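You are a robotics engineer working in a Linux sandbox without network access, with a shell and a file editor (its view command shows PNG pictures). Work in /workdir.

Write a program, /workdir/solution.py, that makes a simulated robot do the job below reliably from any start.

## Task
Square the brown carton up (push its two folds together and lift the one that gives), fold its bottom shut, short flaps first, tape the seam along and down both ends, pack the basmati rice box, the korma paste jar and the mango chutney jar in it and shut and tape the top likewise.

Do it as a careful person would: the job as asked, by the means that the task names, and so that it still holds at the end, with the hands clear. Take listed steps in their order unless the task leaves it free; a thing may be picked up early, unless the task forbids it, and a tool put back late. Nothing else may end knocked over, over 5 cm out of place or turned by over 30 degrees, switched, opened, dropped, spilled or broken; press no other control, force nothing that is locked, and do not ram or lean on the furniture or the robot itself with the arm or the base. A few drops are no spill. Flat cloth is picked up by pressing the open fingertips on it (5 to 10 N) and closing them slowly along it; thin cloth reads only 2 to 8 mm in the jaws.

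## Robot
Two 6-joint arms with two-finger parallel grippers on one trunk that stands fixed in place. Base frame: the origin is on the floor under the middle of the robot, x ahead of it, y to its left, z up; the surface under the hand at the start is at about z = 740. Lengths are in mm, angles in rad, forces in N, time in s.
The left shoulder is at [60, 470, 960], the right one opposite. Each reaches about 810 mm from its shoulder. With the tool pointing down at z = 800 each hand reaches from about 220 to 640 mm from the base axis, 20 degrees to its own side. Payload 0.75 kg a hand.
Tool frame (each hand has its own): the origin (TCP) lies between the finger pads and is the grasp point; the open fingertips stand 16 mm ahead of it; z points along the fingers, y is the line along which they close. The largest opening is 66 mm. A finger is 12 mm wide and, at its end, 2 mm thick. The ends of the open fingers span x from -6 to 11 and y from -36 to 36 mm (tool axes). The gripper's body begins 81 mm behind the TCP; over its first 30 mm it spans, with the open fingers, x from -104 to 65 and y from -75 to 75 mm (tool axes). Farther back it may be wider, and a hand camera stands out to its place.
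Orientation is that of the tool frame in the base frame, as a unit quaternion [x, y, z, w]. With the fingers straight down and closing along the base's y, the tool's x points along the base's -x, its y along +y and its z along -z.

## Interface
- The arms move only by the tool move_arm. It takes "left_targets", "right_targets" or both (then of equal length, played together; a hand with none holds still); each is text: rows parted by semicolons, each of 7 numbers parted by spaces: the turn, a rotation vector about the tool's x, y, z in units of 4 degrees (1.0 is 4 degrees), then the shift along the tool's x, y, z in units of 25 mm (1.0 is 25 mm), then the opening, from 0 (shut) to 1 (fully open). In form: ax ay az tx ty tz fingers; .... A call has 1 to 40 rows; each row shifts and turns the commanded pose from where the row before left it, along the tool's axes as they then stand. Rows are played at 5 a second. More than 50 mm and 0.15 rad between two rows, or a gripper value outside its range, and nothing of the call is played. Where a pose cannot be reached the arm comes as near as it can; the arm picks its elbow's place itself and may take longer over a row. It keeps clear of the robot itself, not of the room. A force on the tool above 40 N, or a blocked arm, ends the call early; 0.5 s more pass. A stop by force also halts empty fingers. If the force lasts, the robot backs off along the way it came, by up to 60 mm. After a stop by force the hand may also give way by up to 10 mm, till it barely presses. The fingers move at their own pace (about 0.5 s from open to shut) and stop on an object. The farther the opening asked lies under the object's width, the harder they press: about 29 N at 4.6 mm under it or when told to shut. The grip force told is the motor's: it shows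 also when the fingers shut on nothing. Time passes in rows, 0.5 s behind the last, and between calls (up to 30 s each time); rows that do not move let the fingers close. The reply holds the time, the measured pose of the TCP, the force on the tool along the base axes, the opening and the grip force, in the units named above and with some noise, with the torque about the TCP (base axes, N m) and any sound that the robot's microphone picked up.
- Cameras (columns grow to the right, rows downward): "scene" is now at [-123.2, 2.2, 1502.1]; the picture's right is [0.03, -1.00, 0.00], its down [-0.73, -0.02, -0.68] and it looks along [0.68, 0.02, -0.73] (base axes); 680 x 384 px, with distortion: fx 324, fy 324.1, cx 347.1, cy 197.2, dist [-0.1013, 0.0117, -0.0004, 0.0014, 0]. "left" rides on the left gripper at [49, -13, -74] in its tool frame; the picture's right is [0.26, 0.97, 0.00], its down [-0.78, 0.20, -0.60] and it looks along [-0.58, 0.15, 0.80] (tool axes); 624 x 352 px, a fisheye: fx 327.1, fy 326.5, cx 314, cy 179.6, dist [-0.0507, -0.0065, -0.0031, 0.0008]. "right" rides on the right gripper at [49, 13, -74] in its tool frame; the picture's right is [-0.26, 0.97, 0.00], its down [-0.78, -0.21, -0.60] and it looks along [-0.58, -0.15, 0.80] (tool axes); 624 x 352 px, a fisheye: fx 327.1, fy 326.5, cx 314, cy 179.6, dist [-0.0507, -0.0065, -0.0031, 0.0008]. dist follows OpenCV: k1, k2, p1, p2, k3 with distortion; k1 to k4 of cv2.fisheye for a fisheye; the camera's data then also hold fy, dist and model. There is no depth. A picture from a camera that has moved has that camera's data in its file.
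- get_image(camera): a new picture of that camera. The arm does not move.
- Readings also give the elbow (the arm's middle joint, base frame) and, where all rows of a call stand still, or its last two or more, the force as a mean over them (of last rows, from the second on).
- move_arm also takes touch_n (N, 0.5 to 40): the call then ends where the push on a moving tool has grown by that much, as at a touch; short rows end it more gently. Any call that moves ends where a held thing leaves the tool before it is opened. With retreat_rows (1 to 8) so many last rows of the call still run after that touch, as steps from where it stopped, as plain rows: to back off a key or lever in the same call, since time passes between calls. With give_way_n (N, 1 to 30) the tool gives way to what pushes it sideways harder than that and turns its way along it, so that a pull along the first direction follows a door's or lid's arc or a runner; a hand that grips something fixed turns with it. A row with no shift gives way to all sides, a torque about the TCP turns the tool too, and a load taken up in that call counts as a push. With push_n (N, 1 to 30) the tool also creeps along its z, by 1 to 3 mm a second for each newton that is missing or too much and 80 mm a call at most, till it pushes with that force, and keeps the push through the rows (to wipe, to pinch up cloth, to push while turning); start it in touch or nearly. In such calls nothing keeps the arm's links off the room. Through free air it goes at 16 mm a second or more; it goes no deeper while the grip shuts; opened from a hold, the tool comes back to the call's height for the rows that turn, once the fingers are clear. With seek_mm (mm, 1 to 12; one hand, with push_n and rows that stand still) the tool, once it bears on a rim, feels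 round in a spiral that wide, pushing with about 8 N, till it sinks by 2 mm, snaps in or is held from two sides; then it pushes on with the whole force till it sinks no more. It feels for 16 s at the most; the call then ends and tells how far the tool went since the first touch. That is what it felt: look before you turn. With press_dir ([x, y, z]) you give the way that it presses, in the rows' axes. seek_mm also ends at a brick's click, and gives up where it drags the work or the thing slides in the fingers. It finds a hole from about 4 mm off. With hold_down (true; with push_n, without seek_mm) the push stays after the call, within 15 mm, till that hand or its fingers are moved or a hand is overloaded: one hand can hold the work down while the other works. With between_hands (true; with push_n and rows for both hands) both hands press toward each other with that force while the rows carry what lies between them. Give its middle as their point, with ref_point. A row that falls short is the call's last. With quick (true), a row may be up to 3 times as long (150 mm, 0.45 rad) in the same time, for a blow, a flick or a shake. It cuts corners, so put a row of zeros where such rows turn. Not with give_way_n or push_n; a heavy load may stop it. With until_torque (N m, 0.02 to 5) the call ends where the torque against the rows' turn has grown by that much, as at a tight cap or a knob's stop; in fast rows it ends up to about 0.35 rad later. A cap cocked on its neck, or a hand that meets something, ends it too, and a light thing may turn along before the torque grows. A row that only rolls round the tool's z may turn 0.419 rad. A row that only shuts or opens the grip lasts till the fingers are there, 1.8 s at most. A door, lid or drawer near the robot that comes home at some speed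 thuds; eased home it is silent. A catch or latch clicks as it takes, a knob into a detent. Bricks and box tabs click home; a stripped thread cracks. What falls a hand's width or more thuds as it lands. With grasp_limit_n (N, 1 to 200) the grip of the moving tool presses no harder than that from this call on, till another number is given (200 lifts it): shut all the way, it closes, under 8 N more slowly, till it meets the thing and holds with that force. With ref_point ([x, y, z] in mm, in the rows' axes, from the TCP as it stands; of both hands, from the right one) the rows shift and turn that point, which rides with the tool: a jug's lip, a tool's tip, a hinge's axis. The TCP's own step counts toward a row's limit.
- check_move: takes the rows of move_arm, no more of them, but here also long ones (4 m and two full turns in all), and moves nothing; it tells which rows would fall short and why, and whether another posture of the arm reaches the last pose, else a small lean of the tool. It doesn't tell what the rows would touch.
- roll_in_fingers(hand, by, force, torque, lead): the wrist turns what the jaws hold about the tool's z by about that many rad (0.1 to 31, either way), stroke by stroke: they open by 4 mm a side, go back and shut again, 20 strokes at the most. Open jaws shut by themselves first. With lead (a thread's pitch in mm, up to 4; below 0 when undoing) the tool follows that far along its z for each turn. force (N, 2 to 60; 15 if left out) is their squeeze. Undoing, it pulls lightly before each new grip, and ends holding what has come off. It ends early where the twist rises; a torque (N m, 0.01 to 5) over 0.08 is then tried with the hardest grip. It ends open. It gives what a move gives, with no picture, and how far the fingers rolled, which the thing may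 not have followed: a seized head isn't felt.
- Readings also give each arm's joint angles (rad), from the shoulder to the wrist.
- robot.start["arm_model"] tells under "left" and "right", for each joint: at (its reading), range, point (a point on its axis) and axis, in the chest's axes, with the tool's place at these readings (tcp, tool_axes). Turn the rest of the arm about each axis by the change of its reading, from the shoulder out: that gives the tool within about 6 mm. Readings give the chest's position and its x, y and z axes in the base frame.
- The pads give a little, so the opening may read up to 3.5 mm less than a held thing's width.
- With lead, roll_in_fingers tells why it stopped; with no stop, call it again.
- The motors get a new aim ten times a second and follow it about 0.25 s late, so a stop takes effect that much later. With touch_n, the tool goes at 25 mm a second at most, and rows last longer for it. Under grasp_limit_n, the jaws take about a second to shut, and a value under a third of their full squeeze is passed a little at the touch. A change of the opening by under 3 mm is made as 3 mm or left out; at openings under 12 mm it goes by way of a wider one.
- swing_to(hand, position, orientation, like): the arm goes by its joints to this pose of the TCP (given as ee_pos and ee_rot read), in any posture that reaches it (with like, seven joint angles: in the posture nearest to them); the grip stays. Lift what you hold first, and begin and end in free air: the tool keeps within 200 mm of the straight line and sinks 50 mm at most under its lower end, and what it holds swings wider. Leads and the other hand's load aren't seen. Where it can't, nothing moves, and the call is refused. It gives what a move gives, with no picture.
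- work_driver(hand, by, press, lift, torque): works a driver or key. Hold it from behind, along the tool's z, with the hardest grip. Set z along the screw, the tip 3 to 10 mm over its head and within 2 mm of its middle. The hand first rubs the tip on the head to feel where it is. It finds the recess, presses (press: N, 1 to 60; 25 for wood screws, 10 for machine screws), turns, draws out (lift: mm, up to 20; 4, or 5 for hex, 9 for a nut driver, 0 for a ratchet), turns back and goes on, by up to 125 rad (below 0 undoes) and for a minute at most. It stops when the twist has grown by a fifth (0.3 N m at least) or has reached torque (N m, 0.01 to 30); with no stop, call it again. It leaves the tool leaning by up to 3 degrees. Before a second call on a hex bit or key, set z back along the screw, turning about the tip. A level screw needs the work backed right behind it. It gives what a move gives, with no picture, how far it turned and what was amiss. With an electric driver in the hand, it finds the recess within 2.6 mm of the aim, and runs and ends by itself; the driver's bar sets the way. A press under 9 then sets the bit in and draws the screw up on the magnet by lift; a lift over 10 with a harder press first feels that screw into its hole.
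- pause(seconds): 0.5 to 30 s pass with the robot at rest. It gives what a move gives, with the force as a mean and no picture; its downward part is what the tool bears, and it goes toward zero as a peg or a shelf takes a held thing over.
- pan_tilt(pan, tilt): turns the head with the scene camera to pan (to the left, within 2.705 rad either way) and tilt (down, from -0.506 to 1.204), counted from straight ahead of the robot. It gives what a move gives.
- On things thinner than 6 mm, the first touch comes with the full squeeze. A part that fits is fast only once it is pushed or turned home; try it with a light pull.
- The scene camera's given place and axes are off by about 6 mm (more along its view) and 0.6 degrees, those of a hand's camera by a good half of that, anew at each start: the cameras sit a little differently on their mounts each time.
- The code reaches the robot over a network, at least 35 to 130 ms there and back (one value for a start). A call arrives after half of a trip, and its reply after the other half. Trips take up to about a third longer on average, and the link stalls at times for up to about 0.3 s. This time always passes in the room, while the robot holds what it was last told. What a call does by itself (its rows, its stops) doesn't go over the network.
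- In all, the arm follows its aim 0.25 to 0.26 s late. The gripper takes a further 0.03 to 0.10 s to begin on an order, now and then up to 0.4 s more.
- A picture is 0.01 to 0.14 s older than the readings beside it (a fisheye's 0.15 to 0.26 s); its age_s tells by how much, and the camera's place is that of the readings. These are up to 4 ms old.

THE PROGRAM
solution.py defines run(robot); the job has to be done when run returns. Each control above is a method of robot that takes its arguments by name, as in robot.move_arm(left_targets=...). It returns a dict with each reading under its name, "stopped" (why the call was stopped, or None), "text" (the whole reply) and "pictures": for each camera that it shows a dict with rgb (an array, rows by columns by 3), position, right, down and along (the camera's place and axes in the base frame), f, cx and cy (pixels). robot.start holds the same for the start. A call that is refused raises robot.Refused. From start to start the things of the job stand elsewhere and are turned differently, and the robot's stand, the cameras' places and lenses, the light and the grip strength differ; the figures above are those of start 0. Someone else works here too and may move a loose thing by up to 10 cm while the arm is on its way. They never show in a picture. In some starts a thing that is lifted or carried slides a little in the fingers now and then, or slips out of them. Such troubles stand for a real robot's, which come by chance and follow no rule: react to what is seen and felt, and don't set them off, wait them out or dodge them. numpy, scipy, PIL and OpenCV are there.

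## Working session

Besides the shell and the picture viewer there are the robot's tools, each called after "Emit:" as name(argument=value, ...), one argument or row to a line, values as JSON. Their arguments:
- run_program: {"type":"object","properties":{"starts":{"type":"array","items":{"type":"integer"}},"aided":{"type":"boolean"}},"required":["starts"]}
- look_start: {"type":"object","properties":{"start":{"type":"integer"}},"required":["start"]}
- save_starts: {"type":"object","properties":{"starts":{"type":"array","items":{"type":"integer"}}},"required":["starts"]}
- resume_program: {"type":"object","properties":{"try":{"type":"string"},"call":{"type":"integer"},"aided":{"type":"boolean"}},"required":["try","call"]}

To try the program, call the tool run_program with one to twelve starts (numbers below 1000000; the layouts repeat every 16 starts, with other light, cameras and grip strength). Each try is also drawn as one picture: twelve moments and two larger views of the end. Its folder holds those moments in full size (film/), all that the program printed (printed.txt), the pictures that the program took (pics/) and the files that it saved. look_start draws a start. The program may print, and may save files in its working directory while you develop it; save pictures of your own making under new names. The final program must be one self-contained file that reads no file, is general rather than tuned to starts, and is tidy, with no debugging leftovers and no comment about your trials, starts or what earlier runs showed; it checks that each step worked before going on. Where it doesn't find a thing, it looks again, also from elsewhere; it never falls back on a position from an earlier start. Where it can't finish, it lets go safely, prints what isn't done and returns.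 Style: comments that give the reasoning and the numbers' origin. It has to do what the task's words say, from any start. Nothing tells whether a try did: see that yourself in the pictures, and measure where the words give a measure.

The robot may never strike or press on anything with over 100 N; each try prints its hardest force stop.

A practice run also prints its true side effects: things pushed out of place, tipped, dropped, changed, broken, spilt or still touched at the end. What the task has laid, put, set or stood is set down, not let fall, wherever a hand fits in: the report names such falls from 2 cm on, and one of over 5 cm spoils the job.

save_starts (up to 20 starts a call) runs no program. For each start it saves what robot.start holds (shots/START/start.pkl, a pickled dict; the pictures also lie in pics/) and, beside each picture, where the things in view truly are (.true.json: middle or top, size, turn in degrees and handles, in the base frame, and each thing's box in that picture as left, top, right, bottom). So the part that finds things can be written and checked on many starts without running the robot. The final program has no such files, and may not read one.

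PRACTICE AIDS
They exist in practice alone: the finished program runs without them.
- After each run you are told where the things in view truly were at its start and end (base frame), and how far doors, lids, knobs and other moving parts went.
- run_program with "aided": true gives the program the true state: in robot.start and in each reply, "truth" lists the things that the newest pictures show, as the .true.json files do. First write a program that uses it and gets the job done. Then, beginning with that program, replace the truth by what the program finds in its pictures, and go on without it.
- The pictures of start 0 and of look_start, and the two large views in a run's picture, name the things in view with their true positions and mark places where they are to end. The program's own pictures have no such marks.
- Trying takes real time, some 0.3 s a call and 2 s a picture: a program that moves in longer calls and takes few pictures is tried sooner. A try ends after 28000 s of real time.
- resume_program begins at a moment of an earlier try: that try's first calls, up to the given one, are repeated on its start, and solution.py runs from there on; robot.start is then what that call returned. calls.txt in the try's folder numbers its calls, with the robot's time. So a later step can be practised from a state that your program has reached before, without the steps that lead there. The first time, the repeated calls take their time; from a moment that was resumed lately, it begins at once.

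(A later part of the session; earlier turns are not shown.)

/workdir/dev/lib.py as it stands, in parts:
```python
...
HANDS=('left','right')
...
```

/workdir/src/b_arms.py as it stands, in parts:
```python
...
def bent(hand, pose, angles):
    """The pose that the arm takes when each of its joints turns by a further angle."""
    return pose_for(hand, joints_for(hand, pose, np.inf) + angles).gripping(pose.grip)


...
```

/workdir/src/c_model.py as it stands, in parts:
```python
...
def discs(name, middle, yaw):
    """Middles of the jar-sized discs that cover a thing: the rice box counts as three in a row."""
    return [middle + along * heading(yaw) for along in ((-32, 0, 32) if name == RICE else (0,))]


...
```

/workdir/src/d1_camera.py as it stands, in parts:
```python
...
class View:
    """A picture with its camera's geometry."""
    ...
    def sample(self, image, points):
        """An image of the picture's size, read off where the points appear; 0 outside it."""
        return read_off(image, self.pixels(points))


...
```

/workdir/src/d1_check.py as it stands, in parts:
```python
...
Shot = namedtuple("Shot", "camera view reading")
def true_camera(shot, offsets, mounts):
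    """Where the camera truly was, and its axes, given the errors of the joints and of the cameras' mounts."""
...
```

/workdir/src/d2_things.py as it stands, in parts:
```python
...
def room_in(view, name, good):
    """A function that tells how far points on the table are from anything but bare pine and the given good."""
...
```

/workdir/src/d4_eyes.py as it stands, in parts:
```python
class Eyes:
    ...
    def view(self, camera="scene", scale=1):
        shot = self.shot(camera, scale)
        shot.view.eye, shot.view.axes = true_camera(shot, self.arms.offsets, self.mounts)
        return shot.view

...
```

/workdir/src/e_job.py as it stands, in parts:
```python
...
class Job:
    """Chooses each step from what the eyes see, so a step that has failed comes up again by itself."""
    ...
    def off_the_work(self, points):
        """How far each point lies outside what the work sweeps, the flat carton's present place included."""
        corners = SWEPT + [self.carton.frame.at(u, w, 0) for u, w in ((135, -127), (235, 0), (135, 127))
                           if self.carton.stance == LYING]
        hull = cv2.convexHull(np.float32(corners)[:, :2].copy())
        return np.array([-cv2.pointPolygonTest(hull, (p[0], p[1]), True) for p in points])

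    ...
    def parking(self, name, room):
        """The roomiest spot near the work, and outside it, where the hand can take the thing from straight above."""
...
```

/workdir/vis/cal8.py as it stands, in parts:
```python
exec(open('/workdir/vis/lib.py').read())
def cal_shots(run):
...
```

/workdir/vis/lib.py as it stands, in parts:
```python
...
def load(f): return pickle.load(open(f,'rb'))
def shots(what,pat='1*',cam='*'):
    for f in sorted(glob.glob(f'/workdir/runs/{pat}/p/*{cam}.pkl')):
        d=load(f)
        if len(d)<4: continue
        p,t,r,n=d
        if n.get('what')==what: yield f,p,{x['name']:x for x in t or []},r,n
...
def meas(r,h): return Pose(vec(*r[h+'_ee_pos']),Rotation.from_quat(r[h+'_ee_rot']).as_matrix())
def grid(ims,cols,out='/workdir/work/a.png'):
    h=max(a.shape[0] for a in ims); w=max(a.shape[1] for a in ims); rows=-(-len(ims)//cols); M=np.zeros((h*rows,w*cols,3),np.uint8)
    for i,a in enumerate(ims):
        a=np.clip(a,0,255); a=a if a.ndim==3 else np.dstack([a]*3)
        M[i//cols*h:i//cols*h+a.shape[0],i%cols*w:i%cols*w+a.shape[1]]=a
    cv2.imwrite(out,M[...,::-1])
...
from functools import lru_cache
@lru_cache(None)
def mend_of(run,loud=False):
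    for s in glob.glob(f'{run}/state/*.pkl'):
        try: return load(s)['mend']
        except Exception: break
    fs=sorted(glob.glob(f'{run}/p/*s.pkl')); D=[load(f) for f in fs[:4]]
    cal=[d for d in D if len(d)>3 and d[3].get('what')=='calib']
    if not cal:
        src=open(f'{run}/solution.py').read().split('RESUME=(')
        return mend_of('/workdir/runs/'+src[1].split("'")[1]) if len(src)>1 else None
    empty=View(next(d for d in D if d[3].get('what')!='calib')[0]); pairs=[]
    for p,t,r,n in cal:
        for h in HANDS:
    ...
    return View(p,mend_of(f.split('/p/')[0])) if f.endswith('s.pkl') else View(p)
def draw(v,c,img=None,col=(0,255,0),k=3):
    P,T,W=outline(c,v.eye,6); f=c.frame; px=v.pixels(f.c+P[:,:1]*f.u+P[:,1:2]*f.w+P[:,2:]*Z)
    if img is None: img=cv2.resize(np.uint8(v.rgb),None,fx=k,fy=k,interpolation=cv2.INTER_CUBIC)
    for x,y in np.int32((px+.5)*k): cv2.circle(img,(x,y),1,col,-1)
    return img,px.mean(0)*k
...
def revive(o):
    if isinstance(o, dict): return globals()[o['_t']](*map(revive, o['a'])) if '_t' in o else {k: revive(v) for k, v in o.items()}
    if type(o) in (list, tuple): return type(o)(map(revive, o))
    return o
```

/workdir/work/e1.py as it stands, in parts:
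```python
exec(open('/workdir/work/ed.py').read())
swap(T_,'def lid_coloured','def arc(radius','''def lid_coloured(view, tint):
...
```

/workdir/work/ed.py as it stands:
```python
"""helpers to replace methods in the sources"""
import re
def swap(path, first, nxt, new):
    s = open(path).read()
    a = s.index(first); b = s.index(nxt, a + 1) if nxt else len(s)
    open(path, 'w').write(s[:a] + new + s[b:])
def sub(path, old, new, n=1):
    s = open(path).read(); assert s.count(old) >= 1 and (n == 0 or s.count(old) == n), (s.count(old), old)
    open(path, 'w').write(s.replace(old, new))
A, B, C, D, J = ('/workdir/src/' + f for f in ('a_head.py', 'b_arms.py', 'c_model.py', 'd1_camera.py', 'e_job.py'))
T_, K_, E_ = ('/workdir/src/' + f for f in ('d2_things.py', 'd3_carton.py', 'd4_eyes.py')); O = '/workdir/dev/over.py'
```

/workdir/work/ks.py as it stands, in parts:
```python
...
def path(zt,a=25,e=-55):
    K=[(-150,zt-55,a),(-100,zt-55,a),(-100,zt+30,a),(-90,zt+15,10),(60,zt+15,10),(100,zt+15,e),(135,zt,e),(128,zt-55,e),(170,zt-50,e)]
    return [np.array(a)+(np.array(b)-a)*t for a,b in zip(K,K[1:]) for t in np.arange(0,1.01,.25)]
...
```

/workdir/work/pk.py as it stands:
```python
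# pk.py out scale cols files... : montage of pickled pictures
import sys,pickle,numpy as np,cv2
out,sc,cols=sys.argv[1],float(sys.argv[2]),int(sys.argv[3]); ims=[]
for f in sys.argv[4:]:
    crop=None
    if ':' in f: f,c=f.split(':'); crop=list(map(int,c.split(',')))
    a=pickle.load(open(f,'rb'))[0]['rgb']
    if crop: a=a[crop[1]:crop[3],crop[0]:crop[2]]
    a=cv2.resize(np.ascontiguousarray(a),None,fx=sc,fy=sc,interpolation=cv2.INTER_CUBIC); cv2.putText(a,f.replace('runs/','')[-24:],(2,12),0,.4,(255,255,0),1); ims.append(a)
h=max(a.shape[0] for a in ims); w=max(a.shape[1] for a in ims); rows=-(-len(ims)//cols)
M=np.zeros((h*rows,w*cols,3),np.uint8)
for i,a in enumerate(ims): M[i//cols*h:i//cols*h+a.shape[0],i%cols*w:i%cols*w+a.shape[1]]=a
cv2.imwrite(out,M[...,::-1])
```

```bash
cd /workdir && cp -r src bak/src130 && sed -n 640,900p src/e_job.py
```

```text
    def put_gun_back(self):
        arms, rest = self.arms, self.gun_rest
        arms.swing({"right": rest.shifted(200 * Z)}, step=25, spin=6)
        arms.glide({"right": rest.shifted(30 * Z)}, step=12, rest=1)
        arms.settle({"right": rest.p})
        arms.set_down({"right": rest.p[2]})
        arms.grip({"right": 0.8})
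        self.gun_rest = None
        arms.shift({"right": 150 * Z}, step=15)
        arms.put_at("right", HOME["right"])

    def tidy_gun(self):
        """The gun shifts in the jaws at work and may slip out of them: it is set right if it lies far off."""
        gun = self.eyes.gun()
        if gun.near(self.gun_home, 32, 18):
            self.gun_moved = False
        else:
            self.take_gun(gun)
            self.put_gun_back()

    def gun_pose(self, frame, u, w, z, tilt):
        """The hand's pose for a place of the roller, the gun's nose tilted from straight down toward the left end."""
        nose = -Z * cos(tilt) + frame.u * sin(tilt)
        axes = tool_axes(frame.w, np.cross(frame.w, nose)) @ turn(Y, GUN_LEAN)
        return self.gun_in_reach(frame, Pose(frame.at(u, w, z) - axes @ self.roller, axes))

    def gun_in_reach(self, frame, pose):
        return within_reach("right", pose, frame.u, FULL_STRETCH - 4, self.roller)

    def roller_at(self, frame):
        pose = self.arms.measured("right")
        return frame.local(pose.p + pose.axes @ self.roller)

    def roll(self, frame, u=0, w=0, z=0, tilt=0, yaw=0, push=0, step=5, rest=0):
        """Shifts the roller and turns the gun about it; with push, pressing down with so many N all the way."""
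        arms, aim = self.arms, self.arms.aim["right"]
        goal = aim.turned(aim.axes @ ROLLER_AXLE, tilt, self.roller).turned(Z, yaw, self.roller)
        goal = self.gun_in_reach(frame, goal.shifted(u * frame.u + w * frame.w + z * Z))
        pressing = dict(push_n=push, press_dir=(-aim.axes[2]).tolist()) if push else {}
        arms.glide({"right": goal}, step=step, spin=3, rest=rest, **pressing)
        if push:
            # The robot has crept by an untold way; the push takes an aim some 8 mm under the hand.
            arms.aim["right"] = arms.aim["right"].shifted(Z * (arms.measured("right").p[2] - 8 - goal.p[2]))

    def roller_on_end(self, frame, end, push):
        """Pressed on an end wall (1: left, -1: right), the gun swings in the jaws.

        Gives the roller's true w and z, and how much farther the hand must aim to press with push N. The
        hand's lag behind its aim, less 4 mm for friction, is a surer gauge of that than the force's reading.
        """
        hand, aim = self.arms.measured("right").p, self.arms.aim["right"].p
        lag = end * frame.u @ (hand - aim) - 4
        u, w, z = self.roller_at(frame)
        lever = vec(u, w, z) - frame.local(hand)
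        swung = np.clip(HALF_LONG + CARD + ROLLER_RADIUS - end * u, 0, max(0, 0.75 * lag))
        return w, z - end * swung * lever[0] / lever[2], frame.u @ overreach("right", hand, push * frame.u) - lag

    def press_on_end(self, frame, end, push):
        gap = end * self.roller_at(frame)[0] - HALF_LONG - CARD - ROLLER_RADIUS
        for more in (gap, 3, 3):
            missing = self.roller_on_end(frame, end, push)[2]
            if missing > 2:
                self.roll(frame, u=-end * (missing + more), step=4)

    def roll_on_end(self, frame, end, push, height):
        w, z, missing = self.roller_on_end(frame, end, push)
        if end * (z - height) > 3:
            self.roll(frame, u=-end * min(4, missing), w=-0.3 * w, z=height - z, step=4)

    def tape_up_right_end(self, frame, top):
        """The gun lays tape only while its nose is less than 70 degrees from square to the card.

        As it swings in the jaws, it also twists and would bear on its side plate, so it is turned the other way.
        Tape that has stuck is heard ripping off the roll; till then, the roller begins again and presses harder.
        """
        arms = self.arms
        arms.swing({"right": self.gun_pose(frame, -175, -60, top + 20, 25)}, step=25, spin=6)
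        arms.glide({"right": self.gun_pose(frame, -175, 0, top - 5, 25)}, step=12, rest=1)
        self.roller = self.eyes.roller(self.roller, frame.u)
        self.roll(frame, *(vec(-145, 0, top - TAPE_DOWN + 16) - self.roller_at(frame)), tilt=13, yaw=-TWIST, step=8, rest=1)
        ready = arms.aim["right"]
        for push in (7, 9, 11):
            self.press_on_end(frame, -1, push)
            self.roll_on_end(frame, -1, push, top - 28)
            if arms.heard("rip"):
                break
            arms.glide({"right": ready}, step=8, rest=1)
        else:
            raise Setback("the tape does not stick to the right end")
        self.roll_on_end(frame, -1, push, top - 16)
        # Eased off first, or the arm would spring so far over the edge that the tape tears.
        for u, z, yaw in ((-102, 4, 0), (-95, 22, TWIST)):
            aim = arms.aim["right"]
            self.roll(frame, u=u - frame.local(aim.p + aim.axes @ self.roller)[0], tilt=-14, yaw=yaw,
                      z=top + z - self.roller_at(frame)[2])
        self.roll(frame, z=-8, push=4, step=3, rest=6)

    def tape_along_top(self, frame, top, *stops):
        self.roller = self.eyes.roller(self.roller, Z, (top + ROLLER_RADIUS) * Z)
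        for stop in stops:
            u, w, _ = self.roller_at(frame)
            self.roll(frame, u=stop - u, w=-0.7 * w, push=3.5, step=6)
            if self.roller_at(frame)[2] < top:
                raise Setback("the roller sinks between the flaps")

    def tape_down_left_end(self, frame, top):
        """The gun is tilted in the air, so far that its blade clears the wall. Drawn off upward, it cuts the tape."""
        arms = self.arms
        self.roll(frame, z=25, rest=1)
        self.roll(frame, u=12, tilt=-39)
        self.roll(frame, u=12, tilt=-39, rest=1)
        self.roll(frame, *(vec(144, 0, top - 4) - self.roller_at(frame)), step=8, rest=1)
        # With the tilt, the error of the readings shifts the roller along the gun, but hardly across it.
        self.roller = self.eyes.roller(self.roller, arms.aim["right"].axes[:, 1])
        self.roll(frame, *(vec(138, 0, top - 4) - self.roller_at(frame)), rest=1)
        # At 7 N the carton, now held off its middle, would turn away.
        self.press_on_end(frame, 1, 5)
        for depth in (40, TAPE_DOWN, TAPE_DOWN):
            self.roll_on_end(frame, 1, 5, top - depth)
        self.roll(frame, u=15 + frame.u @ (arms.measured("right").p - arms.aim["right"].p), z=10, rest=1)
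        arms.glide({"right": [arms.aim["right"].turned(frame.w, 12 * k).shifted(36 * k * Z) for k in range(1, 5)]}, spin=3, rest=1)
        arms.put_at("right", arms.measured("right"))
        arms.glide({"right": [self.gun_pose(frame, 170, 0, top + 70, -10), self.gun_pose(frame, 60, -150, top + 80, 0)]},
                   step=18)

    def hold_seam(self, top):
        """The open left fingers press one long flap down each, and draw them together.

        The flaps' edges stand 37 mm apart and the fingertips only 68, so the hand's own camera centers them.
        """
        arms = self.arms

        def over(frame):
            return fingers_at("left", frame.at(72, 0, top + 75), frame.u, 30, 0, grip=1)

        arms.come({"left": over(self.carton.frame)}, top + 100)
        self.confirm()
        arms.settle({"left": over(self.eyes.carton_under_hand("left", self.carton)).p})
        arms.shift({"left": -82 * Z}, step=8, rest=1)
        arms.grip({"left": 44 / OPENING})
        if arms.width("left") > 50:
            raise Setback("a flap stands between the left fingers")

    def tape(self):
        """One strip, from the right end to the left one, while the left hand holds the flaps and the carton down."""
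        self.slide_home()
        arms, gun, top = self.arms, self.eyes.gun(), HINGE[self.carton.stance] + 2
        self.hold_seam(top)
        self.expect(flaps=SHUT[self.carton.stance])
        frame = self.eyes.carton_by_hands(self.expected).frame
        self.take_gun(gun)
        self.tape_up_right_end(frame, top)
        self.tape_along_top(frame, top, -45, 15)
        # The tape now holds the flaps, and the left hand moves out of the roller's way.
        arms.shift({"left": 45 * Z}, step=12)
        beside = fingers_at("left", frame.at(45, 52, top + 35), frame.w, 45, 0, grip=1)
        arms.glide({"left": beside}, step=12, spin=5, rest=1)
        arms.settle({"left": beside.p})
        arms.shift({"left": -47 * Z}, step=8, rest=1)
        frame = self.eyes.carton_by_hands(self.expected).frame
        self.tape_along_top(frame, top, 60, 104)
        self.tape_down_left_end(frame, top)
        arms.leave(["left"], top + 100)
        self.put_gun_back()

    def note_tape(self):
        self.carton = self.expected = self.carton._replace(flaps=SHUT[self.carton.stance])
        self.taped.append(self.carton.stance)

    def taping_step(self):
        """The strip is good if it covers the seam and runs 36 mm, a third of the wall, or more down both ends."""
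        seam, *ends = self.eyes.tape_on(self.carton)
        return self.note_tape if seam > 0.95 and min(ends) >= 36 else self.tape

    # --- turning over --------------------------------------------------------------------------

    def take_by_the_ends(self, w, z):
        """Squeezes the end walls between two fingertips, 17 mm of overreach giving about 10 N.

        Gives a function that moves the fingertips through stages of frame, w, z and gap from the walls.
        """
        arms, frame = self.arms, self.carton.frame

        def poses(frame, w, z, gap=-17):
            return both(lambda h, s: fingers_at(h, frame.at(s * (HALF_LONG + CARD + gap), w, z),
                                                frame.u if s > 0 else -unit(frame.u + 0.5 * frame.w),
                                                35, -90 if s > 0 else 180))

        hover = poses(frame, w, z, 22)
        arms.come(hover, HINGE[self.carton.stance] + 100)
        arms.settle({h: pose.p for h, pose in hover.items()}, weights=(1, 1, 1), within=7)
        self.confirm()
        offset = {h: arms.aim[h].p - hover[h].p for h in HANDS}

        def through(*stages, **options):
            ways = [poses(*stage) for stage in stages]
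            arms.glide({h: [way[h].shifted(offset[h]) for way in ways] for h in HANDS}, **options)

        through((frame, w, z), step=5, rest=2)
        return through

    def slide_home(self, mm=14, degrees=4):
        """Slides the carton back to its place when the work has pushed it so far off."""
        for _ in range(3):
            frame = self.carton.frame
            if frame.near(WORK, mm, degrees):
                return
            z = HINGE[self.carton.stance] - 22
            through = self.take_by_the_ends(0, z)
            self.expect(frame=WORK)
            through((WORK, 4, z), step=6, spin=2, rest=1)
            through((WORK, 4, z, 25), step=7)
            self.arms.leave(HANDS, HINGE[self.carton.stance] + 100)
            self.look()

    def tip_over(self):
        frame, w, z = self.carton.frame, -60, TABLE + 113
        through = self.take_by_the_ends(w, z)
        self.expect(stance=ON_SIDE, frame=Frame(WORK.at(0, 35, 0), WORK.psi))
        through(*[(frame, w + dw, z + dz) for dw, dz in ((2, 15), (7, 30), (20, 50), (45, 72), (75, 85))], step=5, rest=2)
        through((WORK, 10, TABLE + 105 - w), (WORK, 10, TABLE + 78 - w), step=7, spin=2, rest=1)
        through((WORK, 10, TABLE + 80 - w, 25), step=8)
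        self.arms.leave(HANDS, TABLE + 230)

    def set_upright(self):
        arms, frame = self.arms, self.carton.frame

        def pose(frame, w, z, pitch):
            p, axes, _ = pinching(frame, frame.at(0, w, z), pitch, -22)
            return within_reach("right", Pose(p, axes @ turn(Z, 180)), axes[:, 1])

        before = pose(frame, -HALF_WALL - 105, 912, 40).gripping(1)
        arms.swing({"right": pose(frame, -HALF_WALL - 110, 1000, 45).gripping(1)})
        arms.glide({"right": before}, step=20, rest=1)
        arms.settle({"right": before.p}, weights=(1, 1, 1))
        self.confirm()
        self.expect(stance=UPRIGHT, frame=WORK)
        arms.shift({"right": 48 * frame.w - 12 * Z}, step=10, rest=1)
        arms.grip({"right": 0})
        if arms.width("right") < 1.5:
            raise Setback("the top flap is not in the jaws")
        arms.glide({"right": [pose(frame, -HALF_WALL - 50, 950, 58), pose(frame, -HALF_WALL - 15, 1005, 80),
                              pose(WORK, -45, 1015, 88)]}, step=10, spin=4, rest=2)
        arms.glide({"right": [pose(WORK, w, z, pitch) for w, z, pitch in
                              ((-35, 980, 88), (16, 960, 88), (55, 930, 85), (77, 903, 82))]}, step=8, rest=1)
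        arms.let_go({"right": 0.6})
        arms.leave(["right"], TABLE + 220)


def run(robot):
    job = Job(robot)
    try:
        job.work()
    except (GiveUp, Setback) as reason:
        job.stand_back()
        print(f"Stopped: {reason}. Not done: {', '.join(job.to_do())}.")
```

```bash
cd /workdir && cat sl tl; W=170 ./sl 40 5 9 130 | grep -v "score\|goods\|gun"
```

```text
#!/bin/bash
# sl start step [laststep] [run]: log of these steps
n=${4:-$(ls /workdir/runs | sort | tail -1 | cut -c1-3)}
awk -v a=$2 -v b=${3:-$2} '/^== [0-9]/{f=($2>=a&&$2<=b)} f' /workdir/runs/${n}_start$1/log.txt | grep -v '^  File\|^Trace\|^ *$\|^    [a-z]' | sed 's/\[ \+/[/g; s/  \+/ /g; s/ lw=90//; s/ t0//; s/ w0.0//g' | cut -c1-${W:-165}
#!/bin/bash
# tl run_start [first last]: the taping, line by line
grep -v score runs/${1:-$(ls runs | tail -1)}/log.txt | sed 's/\[ \+/[/g; s/  \+/ /g' | awk '/^ \[[0-9]*\] r .*est/{if(l)print l; l=$0; next} /^ est/{if(l){sub(/\| est.*/,"",l); print l "|" $0}; l=""; next} /roller|>>|!!|tape_on|under|^==/{if(l)print l; l=""; print}' | grep -v 'est \[-[3-5][0-9][0-9]' | sed 's/ r \[[^]]*\]//; s/ guess \[[^]]*\]//' | sed -n "${2:-1},${3:-200}p" | cut -c1-${W:-150}
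== 5 fetch @100 t=179 real 267
 [104] r [314 -264 899] e[0 -1 -1] F[1 0 4] w33.0 | (436,-131) -27 lw=2
 [105] r [397 -194 790] e[-1 0 -1] F[1 2 4] w33.0 | (436,-131) -27 lw=2
 [106] carton_by_hands 0.4s: lying [433.3 -124.6] psi -26.2 sh 2 flaps [0 0 0 0 0 0 0 0] | err [4.5 -5. ] 1.0 true sh 2 [0 0 0 0 0 0 0 0] tilt 0
 [107] r [397 -194 776] e[-2 -1 -2] F[0 1 4] w33.0 | (436,-131) -27 lw=2
 [108] r [397 -194 771] e[-1 -1 -2] F[0 1 4] w33.0 | (436,-131) -27 lw=2
 [109] r [397 -194 770] e[-1 -1 1] F[-1 -1 11] w33.4 | (436,-131) -27 lw=2
 [110] r [378 -154 770] e[-2 0 1] F[2 4 9] w33.2 | (425,-101) -29 lw=2
 [111] r [303 -232 894] e[1 -1 -6] F[6 6 -1] w33.0 | (424,-102) -29 lw=2
 [112] r [299 -469 1052] e[-3 -238 152] F[0 1 -6] w33.0 | 
-- @112
 [113] carton 0.6s: lying [422.8 -94.8] psi -28.3 sh 2 flaps [0 0 0 0 0 0 0 0] | err [5.5 -4.6] 0.7 true sh 2 [0 0 0 0 0 0 0 0] tilt 0
== 6 fetch @112 t=199 real 284
 [116] r [305 -240 900] e[-1 -2 0] F[1 1 4] w33.0 | (424,-102) -29 lw=2
 [117] r [384 -164 790] e[-1 -1 -2] F[2 2 3] w33.0 | (424,-102) -29 lw=2
 [118] carton_by_hands 0.4s: lying [422.2 -95.2] psi -28.3 sh 2 flaps [0 0 0 0 0 0 0 0] | err [4.7 -4.8] 0.9 true sh 2 [0 0 0 0 0 0 0 0] tilt 0
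 [119] r [384 -163 776] e[-1 -1 -2] F[0 1 4] w33.0 | (424,-102) -29 lw=2
 [120] r [384 -163 772] e[-1 -1 -2] F[1 1 4] w33.0 | (424,-102) -29 lw=2
 [121] r [385 -164 770] e[-1 -1 0] F[0 -1 9] w33.2 | (424,-102) -29 lw=2
 [122] r [374 -152 770] e[-4 1 0] F[0 2 7] w33.2 | (419,-94) -30 lw=2
 [123] r [299 -232 895] e[-1 -1 -5] F[7 7 -1] w33.0 | (418,-94) -30 lw=2
 [124] r [299 -469 1052] e[-1 -239 152] F[1 0 -6] w33.0 | 
-- @124
 [125] carton 0.7s: lying [416.9 -87.5] psi -29.6 sh 2 flaps [0 0 0 0 0 0 0 0] | err [5. -4.4] 0.4 true sh 2 [0 0 0 0 0 0 0 0] tilt 0
== 7 fetch @124 t=219 real 300
 [128] l [380 70 892] e[-3 5 -8] F[-6 9 -1] w33.0 | r [268 -282 899] e[0 -1 -1] F[1 1 4] w33.0 | (418,-94) -30 lw=2
 [129] l [450 -15 782] e[-2 6 -10] F[-11 14 3] w33.0 | r [348 -206 790] e[-1 0 -2] F[2 2 4] w33.0 | (418,-94) -30 lw=2
 [130] l [453 -22 782] e[-2 5 -10] F[-12 16 2] w33.0 | (418,-94) -30 lw=2
 [131] carton_by_hands 0.4s: lying [416.9 -87.5] psi -29.4 sh 2 flaps [0 0 0 0 0 0 0 0] | err [5.2 -4.5] 1.0 true sh 2 [0 0 0 0 0 0 0 0] tilt 0
 [132] l [453 -21 776] e[-2 5 -10] F[-8 11 4] w33.0 | r [348 -207 776] e[-1 -1 -2] F[2 1 4] w33.0 | (418,-94) -30 lw=2
 [133] l [455 -23 776] e[0 4 -6] F[2 -1 3] w33.0 | r [347 -207 772] e[-1 -1 -2] F[1 1 5] w33.0 | (418,-94) -30 lw=2
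 [134] r [348 -207 769] e[-1 -1 -1] F[2 0 7] w33.2 | (418,-94) -30 t2 lw=2
 [135] r [348 -207 769] e[-1 -1 3] F[-3 -2 22] w33.8 | (418,-94) -30 t2 lw=2
 [136] l [426 -4 765] e[13 4 -16] F[-6 12 8] w32.6 | r [405 -221 770] e[-8 0 4] F[-8 -4 4] w33.0 | (408,-81) -18 lw=2
 [137] l [348 80 866] e[0 0 -34] F[8 -10 -4] w33.0 | r [321 -287 902] e[-2 -2 2] F[8 4 -1] w33.0 | (405,-80) -17 lw=2
 [138] l [302 470 1056] e[-46 390 156] F[8 1 3] w33.0 | 
 [139] r [299 -469 1051] e[-24 -185 151] F[0 0 -5] w33.0 | 
-- @139
 [140] carton 0.8s: lying [401.8 -79.1] psi -16.9 sh 2 flaps [0 0 0 0 0 0 0 0] | err [-0.1 -3.5] 0.1 true sh 2 [0 0 0 0 0 0 0 0] tilt 0
== 8 fetch @139 t=245 real 321
 [143] l [352 86 892] e[-3 4 -8] F[-6 9 1] w33.0 | r [277 -283 901] e[0 -1 1] F[0 0 4] w33.0 | (405,-80) -17 lw=2
 [144] l [419 0 784] e[-3 5 -8] F[-9 12 3] w33.0 | r [360 -210 790] e[-1 0 -2] F[1 1 4] w33.0 | (405,-80) -17 lw=2
 [145] l [422 -6 784] e[-3 5 -8] F[-12 15 2] w33.0 | (405,-80) -17 lw=2
 [146] carton_by_hands 0.4s: lying [403.1 -73.4] psi -16.2 sh 2 flaps [0 0 0 0 0 0 0 0] | err [5.5 -3.9] 1.0 true sh 2 [0 0 0 0 0 0 0 0] tilt 0
 [147] l [422 -6 776] e[-3 5 -8] F[-10 13 3] w33.0 | r [360 -210 777] e[-1 0 -1] F[1 1 4] w33.0 | (405,-80) -17 lw=2
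 [148] l [422 -6 771] e[-3 5 -9] F[-10 12 4] w33.0 | r [360 -210 772] e[-1 -1 -1] F[2 2 4] w33.0 | (405,-80) -17 lw=2
 [149] l [422 -6 768] e[-3 5 -8] F[-10 13 5] w33.0 | r [359 -211 770] e[-2 -1 0] F[1 1 7] w33.2 | (405,-80) -17 t1 lw=2
 [150] l [424 -7 767] e[-2 4 -4] F[-4 6 5] w33.2 | r [360 -210 770] e[-1 -1 4] F[-4 -3 21] w33.8 | (406,-80) -17 t1 lw=2
 [151] l [421 -7 766] e[7 1 -6] F[10 -13 6] w32.2 | r [416 -225 770] e[2 -4 4] F[5 2 8] w33.0 | (410,-81) -13 lw=2
 [152] l [347 81 880] e[-1 0 -20] F[7 -11 -2] w33.0 | r [323 -287 899] e[-1 -2 -1] F[7 6 -1] w33.0 | (407,-79) -12 lw=2
 [153] l [303 470 1056] e[-46 390 156] F[8 -1 2] w33.0 | 
 [154] r [299 -469 1052] e[-25 -184 152] F[1 1 -5] w33.0 | 
-- @154
 [155] carton 0.7s: lying [403.9 -72.2] psi -11.1 sh 2 flaps [0 0 0 0 0 0 0 0] | err [5.8 -4.5] 1.0 true sh 2 [0 0 0 0 0 0 0 0] tilt 0
== 9 fetch @154 t=272 real 342
 [158] l [346 97 894] e[-4 6 -6] F[-6 8 0] w33.0 | r [290 -276 900] e[-1 0 0] F[2 1 5] w33.0 | (407,-79) -12 lw=2
 [159] l [417 5 787] e[0 2 -5] F[2 -3 3] w33.0 | r [375 -205 791] e[-1 1 -1] F[3 1 4] w33.0 | (407,-79) -12 lw=2
 [160] carton_by_hands 0.3s: lying [404.6 -72.2] psi -11.0 sh 2 flaps [0 0 0 0 0 0 0 0] | err [5.9 -3.5] 0.9 true sh 2 [0 0 0 0 0 0 0 0] tilt 0
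 [161] l [416 5 776] e[-1 2 -5] F[1 -1 5] w33.0 | r [375 -205 776] e[-1 1 -1] F[1 1 4] w33.0 | (407,-79) -12 lw=2
 [162] l [416 5 772] e[-1 2 -5] F[2 -1 4] w33.0 | r [375 -205 771] e[-1 1 -2] F[0 1 4] w33.0 | (407,-79) -12 lw=2
 [163] l [416 6 768] e[-1 3 -5] F[-2 1 5] w33.2 | r [376 -205 770] e[0 1 1] F[1 1 10] w33.2 | (407,-79) -12 t1 lw=2
 [164] l [416 6 765] e[-1 2 -4] F[-3 4 7] w33.0 | (407,-79) -12 lw=2
 [165] l [416 5 765] e[-1 2 0] F[-4 6 9] w33.4 | (407,-79) -12 lw=2
 [166] l [418 -7 765] e[4 1 0] F[6 -6 5] w32.2 | r [412 -226 770] e[-1 -4 1] F[-4 -3 7] w33.0 | (419,-91) -6 lw=2
 [167] l [346 82 887] e[-3 1 -13] F[8 -11 -2] w33.0 | r [322 -285 896] e[-1 0 -4] F[7 5 -1] w33.0 | (416,-88) -5 lw=2
 [168] l [302 470 1056] e[-46 390 156] F[8 0 2] w33.0 | 
 [169] r [299 -470 1052] e[-24 -185 152] F[0 0 -6] w33.0 | 
-- @169
 [170] carton 0.7s: lying [412. -88.2] psi -4.9 sh 2 flaps [0 0 0 0 0 0 0 0] | err [-0.6 -4.1] 0.1 true sh 2 [0 0 0 0 0 0 0 0] tilt 0
```

```bash
cd /workdir && W=230 ./sl 43 1 10 130 | grep "goods\|==\|!!\|gun" | cut -c1-200 | head -24; sed -n 1,140p src/d2_things.py
```

```text
== 1 calibrate @3 t=5 real 5
 [41] goods 0.3s: r [510. 91.8 0. ] 36 err [3. -4.2] -0 z 773 tilt 0 | k [388. 28. 0.] 0 err [2. -1.] 0 z 773 tilt 0 | m [540. 239. 0.] 0 err [9. -3.] 0 z 773 tilt 0
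== 2 make_room @39 t=84 real 162
 [62] goods 0.3s: r [510.8 92.5 0. ] 36 err [3.8 -3.5] -0 z 773 tilt 0 | k [501. 183. 0.] 0 err [5. -4.] 0 z 773 tilt 0 | m [541. 240. 0.] 0 err [10. -2.] 0 z 773 tilt 0
== 3 make_room @60 t=116 real 193
!! [71] stopped in row 6 (left hand): the held thing left the tool; the commanded pose is now the measured one :: play:290 < glide:304 < put:1299 < make_room:1363
 [78] goods 0.3s: r [507. 93.8 0. ] 35 err [3. -4.2] 0 z 773 tilt 0 | k [501. 183. 0.] 0 err [5. -4.] 0 z 773 tilt 0 | m [541. 241. 0.] 0 err [10. -1.] 0 z 773 tilt 0
== 4 make_room @76 t=138 real 213
 [101] goods 0.3s: r [335. 103.5 0. ] -46 err [5. -1.5] -2 z 773 tilt 0 | k [501. 183. 0.] 0 err [5. -4.] 0 z 773 tilt 0 | m [541. 240. 0.] 0 err [10. -2.] 0 z 773 tilt 0
== 5 make_room @99 t=174 real 242
 [122] goods 0.3s: r [355.8 105.8 0. ] -45 err [4.8 -2.2] -1 z 773 tilt 0 | k [501. 183. 0.] 0 err [5. -4.] 0 z 773 tilt 0 | m [541. 240. 0.] 0 err [10. -2.] 0 z 773 tilt 0
== 6 make_room @120 t=205 real 267
 [143] goods 0.3s: r [359.2 103.5 0. ] -45 err [5.2 -1.5] -0 z 773 tilt 0 | k [501. 183. 0.] 0 err [5. -4.] 0 z 773 tilt 0 | m [541. 240. 0.] 0 err [10. -2.] 0 z 773 tilt 0
== 7 make_room @141 t=234 real 290
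 [164] goods 0.3s: r [360. 103.5 0. ] -45 err [5. -2.5] -1 z 773 tilt 0 | k [501. 183. 0.] 0 err [5. -4.] 0 z 773 tilt 0 | m [541. 240. 0.] 0 err [10. -2.] 0 z 773 tilt 0
== 8 make_room @162 t=264 real 313
 [185] goods 0.4s: r [358.5 103.5 0. ] -44 err [4.5 -2.5] 0 z 773 tilt 0 | k [501. 183. 0.] 0 err [5. -4.] 0 z 773 tilt 0 | m [541. 240. 0.] 0 err [10. -2.] 0 z 773 tilt 0
== 9 make_room @183 t=294 real 338
 [205] goods 0.3s: r [356.5 105. 0. ] -45 err [4.5 -2. ] 0 z 773 tilt 0 | k [501. 183. 0.] 0 err [5. -4.] 0 z 773 tilt 0 | m [541. 240. 0.] 0 err [10. -2.] 0 z 773 tilt 0
== 10 make_room @203 t=323 real 360
!! END [205] GiveUp('too many tries at make room') :: count:1229 < count:2117


# Colours as log(red / green) and log(green / blue), which shade leaves alone. Taken against the
# table's, they hardly depend on the light either. Each is given by its middle and its spread.
GOLD = ((0.15, 0.55), (0.17, 0.33))
CHUTNEY = ((0.45, 0.22), (0.2, 0.27))
BLUE = ((-0.45, -0.95), (0.5, 0.5))
COOL = ((-0.4, -0.8), (0.6, 0.66))
RED = ((0.9, -0.05), (0.5, 0.3))
ORANGE = ((0.33, 0.6), (0.2, 0.35))


def tints(view):
    """Each pixel's colour against the table's, which is the commonest one in the picture's brighter part."""
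    red, green, blue = np.moveaxis(np.log(blurred(view.rgb, 0.6) + 10), -1, 0)
    tint = np.dstack([red - green, green - blue])
    near = bright = tint[red >= np.percentile(red, 60)]
    for _ in range(3):
        misses = (abs(bright - np.median(near, 0)) / (0.1, 0.15)).max(-1)
        near = bright[misses <= max(1, misses.min())]
    return tint - np.median(near, 0)


def coloured(tint, colour):
    """1 where a picture has the colour, fading to 0 beyond the colour's spread."""
    middle, spread = colour
    return np.float32(np.clip(0.5 + 2 * (1 - np.linalg.norm((tint - middle) / spread, axis=-1)), 0, 1))


def lid_coloured(view, tint):
    """A lid is gold, but for patches that mirror a lamp: those are nearly white, and much brighter than the table."""
    gold, green = coloured(tint, GOLD), view.rgb[..., 1]
    glare = np.clip((green - np.maximum(205, 1.25 * blurred(green, 20))) / 15, 0, 1)
    return np.maximum(gold, np.minimum(glare, 4 * blurred(gold, 4)))


def arc(radius, z, start=0, end=360, count=24, middle=(0, 0)):
    """Points (u, w, z) round a circle, counted from the direction w."""
    angles = start + (np.arange(count) + 0.5) * (end - start) / count
    return np.column_stack([middle[0] + radius * sin(angles), middle[1] + radius * cos(angles), np.full(count, z)])


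def patch(us, ws, zs):
    return np.stack(np.meshgrid(us, ws, zs), -1).reshape(-1, 3)


def turned(points, places):
    """Points or directions (u, w, z) in the axes of each of some places, which are rows of x, y, psi and rise."""
    c, s, zero = cos(places[:, 2]), sin(places[:, 2]), np.zeros(len(places))
    return np.float32(points) @ np.float32([[-s, c, zero], [c, s, zero], [zero, zero, zero + 1]]).transpose(2, 0, 1)


def placed(points, places):
    return turned(points, places) + np.float32(places[:, None, (0, 1, 3)])


def shows(view, image, points, places):
    """For each place, the mean of an image over the points."""
    return view.sample(image, placed(points, places)).mean(-1)


def lattice(middle, halves, counts):
    axes = [np.linspace(-half, half, 2 * count + 1) if half else [0] for half, count in zip(halves, counts)]
    return np.stack(np.meshgrid(*axes), -1).reshape(-1, len(halves)) + middle


def climb(score, options, halves, rounds=4):
    """The best of some rows of numbers, made better on ever finer lattices; gives its score, too."""
    for k in range(rounds + 1):
        scores = score(options)
        best = options[scores.argmax()]
        options = lattice(best, np.array(halves) / 2 ** k, [2] * len(best))
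    return scores.max(), best


def jar_in(view, name):
    """A gold lid on a body of the jar's colour, with something else around it. Gives a score of up to 1, too."""
    tint = tints(view)
    gold, chutney, shiny = coloured(tint, GOLD), coloured(tint, CHUTNEY), lid_coloured(view, tint)
    body, either = (gold - chutney if name == KORMA else chutney - gold / 2), np.maximum(gold, chutney)
    lid = np.vstack([arc(19, GOOD_TOP, count=12), arc(10, GOOD_TOP, count=6)])
    front = np.vstack([arc(JAR_RADIUS, TABLE + z, 110, 250, 7) for z in (28, 40)])
    beside = np.vstack([arc(30, GOOD_TOP, -90, 90, 10), patch((-34, 34), 0, TABLE + vec(20, 32, 44))])

    def score(spots):
        away = np.degrees(np.arctan2(*(spots - view.eye[:2]).T[::-1]))
        places = np.column_stack([spots, away, 0 * away])
        return (0.55 * shows(view, shiny, lid, places) + 0.45 * shows(view, body, front, places)
                - 0.6 * shows(view, either, beside, places))

    spots = lattice((480, 200), (300, 480), (60, 96))
    spots = spots[view.sample(blurred(shiny, 3), np.insert(spots, 2, GOOD_TOP, 1)) > 0.3]
    if not len(spots):
        return 0, None
    fit, spot = climb(score, spots, (4, 4), 2)
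    return fit, Good(level(spot), 0)


def rice_in(view):
    """The only blue thing: a box with blue ends and a blue and white top. Gives a score of about 1, too."""
    tint = tints(view)
    blue, cool = coloured(tint, BLUE), coloured(tint, COOL)
    spots = np.insert(lattice((480, 200), (300, 480), (60, 96)), 2, TABLE + 45, 1)
    rough = spots[view.sample(blurred(blue, 12), spots).argmax()]
    if view.sample(blurred(blue, 12), rough[None])[0] < 0.04:
        return 0, None
    sight, (long, short) = rough - view.eye, RICE_HALF
    shares = np.linspace(-0.92, 0.92, 10)
    top, left, right = (patch(us, long * shares, GOOD_TOP) for us in (short * shares, short + vec(2, 7), -short - vec(2, 7)))
    end = patch(short * shares, -long, np.interp(shares, (-1, 1), (TABLE, GOOD_TOP)))

    def score(places):
        # Behind the top is the table. The near end counts by how large it appears, compared with the top.
        askew = places[:, 2] - bearing(sight)
        behind = np.where(askew < 0, shows(view, cool, left, places), shows(view, cool, right, places))
        size = cos(askew) * norm(level(sight)) * (GOOD_TOP - TABLE) / (-2 * long * sight[2])
        return shows(view, cool, top, places) - behind / 2 + size * (shows(view, blue, end, places) - 0.5)

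    fit, (x, y, yaw, _) = climb(score, lattice((*rough[:2], bearing(sight), 0), (60, 48, 90, 0), (10, 8, 9, 0)), (6, 6, 10, 0), 3)
    return fit, Good(vec(x, y, 0), yaw)


def top_in(view, name, good):
    """A lid or the box's top from close above. Its size tells its height, which comes as the result's z."""
    edges, tint = Edges(view), tints(view)
    image = blurred(coloured(tint, BLUE) if name == RICE else lid_coloured(view, tint), 2)
    if name == RICE:
        yaw, spin, tangents = good.yaw, 4, np.repeat([Y, X], (24, 24), 0)
        inner, line, outer = (np.vstack([patch((-short, short), np.linspace(-48, 48, 12), GOOD_TOP),
                                         patch(np.linspace(-20, 20, 12), (-long, long), GOOD_TOP)])
                              for long, short in RICE_HALF + vec(-2, 0, 2)[:, None])
    else:
        # On its near side the lid is seen against the jar, so only the far side has a contrast in colour.
        yaw, spin, tangents = bearing(good.p - view.eye), 0, arc(1, 0, 90, 450, 48)
        line = arc(LID_RADIUS, GOOD_TOP, count=48)
        inner, outer = (arc(LID_RADIUS + more, GOOD_TOP, -110, 110) for more in (-2, 2))

    def score(places):
        return (shows(view, image, inner, places) - shows(view, image, outer, places)
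                + edges.support(placed(line, places), turned(tangents, places), edges.coarse).mean(-1))
```

```bash
cd /workdir && sed -n 140,175p src/d2_things.py; python3 - <<'E'
exec(open('/workdir/work/ed.py').read())
L='/workdir/vis/lib.py'
swap(L,'@lru_cache(None)','def draw(','''@lru_cache(None)
def cal_of(run):
    S=sorted(glob.glob(f'{run}/state/*.pkl'),key=lambda s:-int(os.path.basename(s)[:-4]))
    s=load(S[0]) if S else {}
    if 'cal' in s: return s['cal']
    return {h:np.zeros(6) for h in HANDS},{**{h:np.zeros(6) for h in HANDS},'scene':np.r_[0,0,0,np.degrees(Rotation.from_matrix(s.get('mend',np.eye(3))).as_rotvec())]}
def view_of(f,p=None,scale=1):
    d=load(f); cam={'l':'left','r':'right','s':'scene'}[f[-5]]; v=View(d[0],scale)
    v.eye,v.axes=true_camera(Shot(cam,v,None if cam=='scene' else meas(d[2],cam)),*cal_of(f.split('/p/')[0]))
    return v
def true_hand(f,h): return bent(h,meas(load(f)[2],h),cal_of(f.split('/p/')[0])[0][h])
''')
E
cat > vis/park.py <<'E'
exec(open('/workdir/vis/lib.py').read()); exec(open('/workdir/src/e_job.py').read())
ims=[]
for a in sys.argv[1:]:
    run,n=a.split('@'); st=revive(load(f'/workdir/runs/{run}/state/{n}.pkl')); job=Job.__new__(Job); vars(job).update(st['job'])
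    f=next(f for f,*_ in shots('room',run) if int(f[-8:-5])>int(n)); v=view_of(f); name,good=revive(load(f)[3]['args'])
    room=room_in(v,name,good); gx,gy=np.mgrid[200:720:1.5,-150:640:1.5]; P=np.dstack([gx,gy,gx*0+740]); o=v.sample(v.rgb,P); Q=P.reshape(-1,3)
    fr=room(Q).reshape(gx.shape); out=job.off_the_work(Q).reshape(gx.shape)
    o[abs(fr-3)<1.5]=(0,0,255); o[abs(fr-37)<1]=(0,255,0); o[abs(out)<1]=255; o[abs(out-63)<1]=(255,255,0)
    try: s=job.parking(name,room); print(name,s); o=np.ascontiguousarray(o); [cv2.circle(o,(int((d[1]+150)/1.5),int((d[0]-200)/1.5)),18,(255,0,255),1) for d in discs(name,s.p,s.yaw)]
    except Setback as x: print(x)
    ims.append(o[::-1,::-1])
grid(ims,2)
E
python3 vis/park.py 130_start43@39 130_start43@99
```

```text
                + edges.support(placed(line, places), turned(tangents, places), edges.coarse).mean(-1))

    fit, (x, y, yaw, rise) = climb(score, lattice((*good.p[:2], yaw, -2), (28, 28, 2 * spin, 14), (14, 14, 2, 2)),
                                   (2, 2, spin, 6))
    return fit, Good(vec(x, y, rise), yaw)


def gun_in(view):
    """The tape gun as it lies: a red hub in an orange roll, and a red handle. Gives a score of up to 1, too."""
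    tint = tints(view)
    red, orange = coloured(tint, RED), coloured(tint, ORANGE)
    top = TABLE + 55

    def roll(places, middle=(0, 0)):
        return (shows(view, red, arc(32, top, middle=middle), places) + shows(view, orange, arc(46, top, middle=middle), places)) / 2

    _, hub = climb(roll, lattice((480, -400, 0, 0), (300, 400, 0, 0), (40, 50, 0, 0)), (6, 6, 0, 0), 2)
    along = np.linspace(*HANDLE_W, 12)[1:-1]

    def whole(places):
        return (roll(places, ROLL) + shows(view, red, patch(HANDLE_U + vec(-6, 6), along, HANDLE_TOP - 8), places)
                - shows(view, red, patch(HANDLE_U + vec(-24, 24), along, HANDLE_TOP - 16), places)) / 2

    turns = [(*Frame(hub, psi).at(-ROLL[0], -ROLL[1], 0)[:2], psi, 0) for psi in range(-180, 180, 3)]
    fit, (x, y, psi, _) = climb(whole, np.array(turns), (3, 3, 2, 0), 2)
    return fit, Frame((x, y), psi)


def handle_in(view, gun):
    """The gun's frame from the outline of its red handle, seen from close above. Gives a score of up to 1, too."""
    red = blurred(coloured(tints(view), RED), 1.5)
    front = HANDLE_W[1]
    inner, outer = (np.vstack([patch(HANDLE_U + vec(-1, 1) * (HANDLE_HALF + more), np.linspace(front - 80, front - 6, 12), HANDLE_TOP - 3),
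                               patch(HANDLE_U + np.linspace(-6, 6, 12), front + more, HANDLE_TOP - 3)]) for more in (-1.5, 1.5))
    fit, (x, y, psi, _) = climb(lambda places: shows(view, red, inner, places) - shows(view, red, outer, places),
                                lattice((*gun.c[:2], gun.psi, 0), (44, 44, 16, 0), (22, 22, 8, 0)), (2, 2, 2, 6))
korma jar Good(p=array([500., 180.,   0.]), yaw=0)
rice box Good(p=array([356., 100.,   0.]), yaw=135)
```

View /workdir/work/a.png

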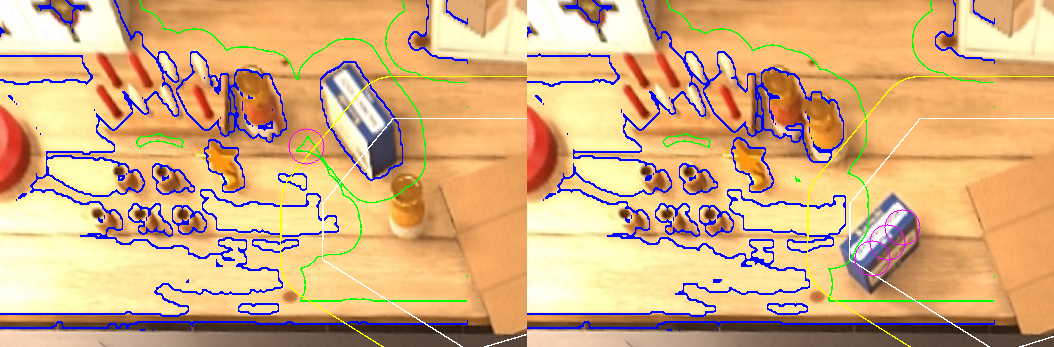

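```bash
cd /workdir && sed -n 176,220p src/d2_things.py
```

```text
    return fit, Frame((x, y), psi)


def roller_in(view, axes, roller):
    """The held gun's roller, within 40 mm of where it is expected: a small black end beside a band of tape.

    The picture tells nothing of its distance, which stays as expected. Gives a score of about 1, too.
    """
    tape = coloured(tints(view), ORANGE)
    dark = np.minimum(cv2.morphologyEx(np.log(view.rgb[..., 0] + 20), cv2.MORPH_BLACKHAT, np.ones((9, 9))), 1.2)
    parts = ((dark, np.vstack([arc(7, 27, count=8), arc(3, 27, count=4)])), (-0.5 * dark, arc(12, 41, count=8)),
             (0.3 * tape, patch(0, (-6, 2), np.linspace(-18, 18, 5))))
    across = tool_axes(roller - view.eye, Z)[:, :2].T

    def score(shifts):
        return sum(view.sample(image, roller + points @ axes.T + (shifts @ across)[:, None]).mean(-1)
                   for image, points in parts) - (shifts ** 2).sum(1) / 70 ** 2

    fit, best = climb(score, lattice((0, 0), (40, 40), (20, 20)), (2, 2), 2)
    return fit, roller + best @ across


def room_in(view, name, good):
    """A function that tells how far points on the table are from anything but bare pine and the given good."""
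    step, (x0, y0) = 3, (120, -60)
    x, y = np.mgrid[x0:760:step, y0:640:step]
    table = np.dstack([x, y, np.full(x.shape, TABLE)])
    tint = view.sample(tints(view), table)
    bright = view.sample(np.log(blurred(view.rgb[..., 1], 0.6) + 10), table)
    # Wooden things have the table's colour, but unlike its grain, their edges also run away from the robot.
    edgy = abs(cv2.Sobel(blurred(bright, 1), cv2.CV_32F, 1, 0, scale=1 / 8))
    taken = (tint.sum(-1) > 0.33) | (tint.sum(-1) < -0.3) | (edgy > 0.055) | (bright < np.median(bright) - 1)
    # The red candles stand in a holder of pine, which reaches some 25 mm beyond them.
    taken |= ndimage.binary_dilation(coloured(tint, RED) > 0.5, iterations=8)
    own = np.vstack([arc(JAR_RADIUS + 9, z) + middle for middle in discs(name, level(good.p), good.yaw) for z in (TABLE, GOOD_TOP)])
    hidden = cv2.convexHull(np.int32((view.onto(own, TABLE * Z, Z)[:, 1::-1] - (y0, x0)) / step))
    taken = ndimage.binary_opening(cv2.fillConvexPoly(np.uint8(taken), hidden, 0), np.ones((2, 2)))
    # Knots in the wood are smaller than 400 square mm.
    labels, _ = ndimage.label(taken, np.ones((3, 3)))
    room = step * ndimage.distance_transform_edt(~taken | (np.bincount(labels.ravel())[labels] * step ** 2 < 400))
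    return lambda points: read_off(room, (points[:, 1::-1] - (y0, x0)) / step)
```

```bash
cd /workdir && python3 - <<'E'
exec(open('/workdir/work/ed.py').read())
sub(T_,'''    taken = (tint.sum(-1) > 0.33) | (tint.sum(-1) < -0.3) | (edgy > 0.055) | (bright < np.median(bright) - 1)
''','''    # Where the light is too much for the camera, pine looks pale, too.
    pale = (tint.sum(-1) < -0.3) & (view.sample(view.rgb[..., 0], table) < 245)
    taken = (tint.sum(-1) > 0.33) | pale | (edgy > 0.055) | (bright < np.median(bright) - 1)
''')
E
ls runs/130_start44/p | tr '\n' ' ' | cut -c150-700; python3 work/pk.py work/a.png 1 2 runs/130_start44/p/085s.pkl runs/130_start44/p/08[79]l.pkl runs/130_start44/p/091l.pkl
```

```text
pkl 036l.pkl 037r.pkl 040.true 040s.pkl 041s.pkl 042s.pkl 045l.pkl 062.true 062s.pkl 063s.pkl 064s.pkl 067l.pkl 084.true 084s.pkl 085s.pkl 087l.pkl 089l.pkl 091l.pkl 093l.pkl 094s.pkl 099.true 099s.pkl 100s.pkl 102l.pkl 104l.pkl 106l.pkl 108l.pkl 109s.pkl 114.true 114s.pkl 115s.pkl 117l.pkl 119l.pkl 121l.pkl 123l.pkl 124s.pkl 129.true 129s.pkl 130s.pkl 132l.pkl 134l.pkl 136l.pkl 138l.pkl 139s.pkl 
```

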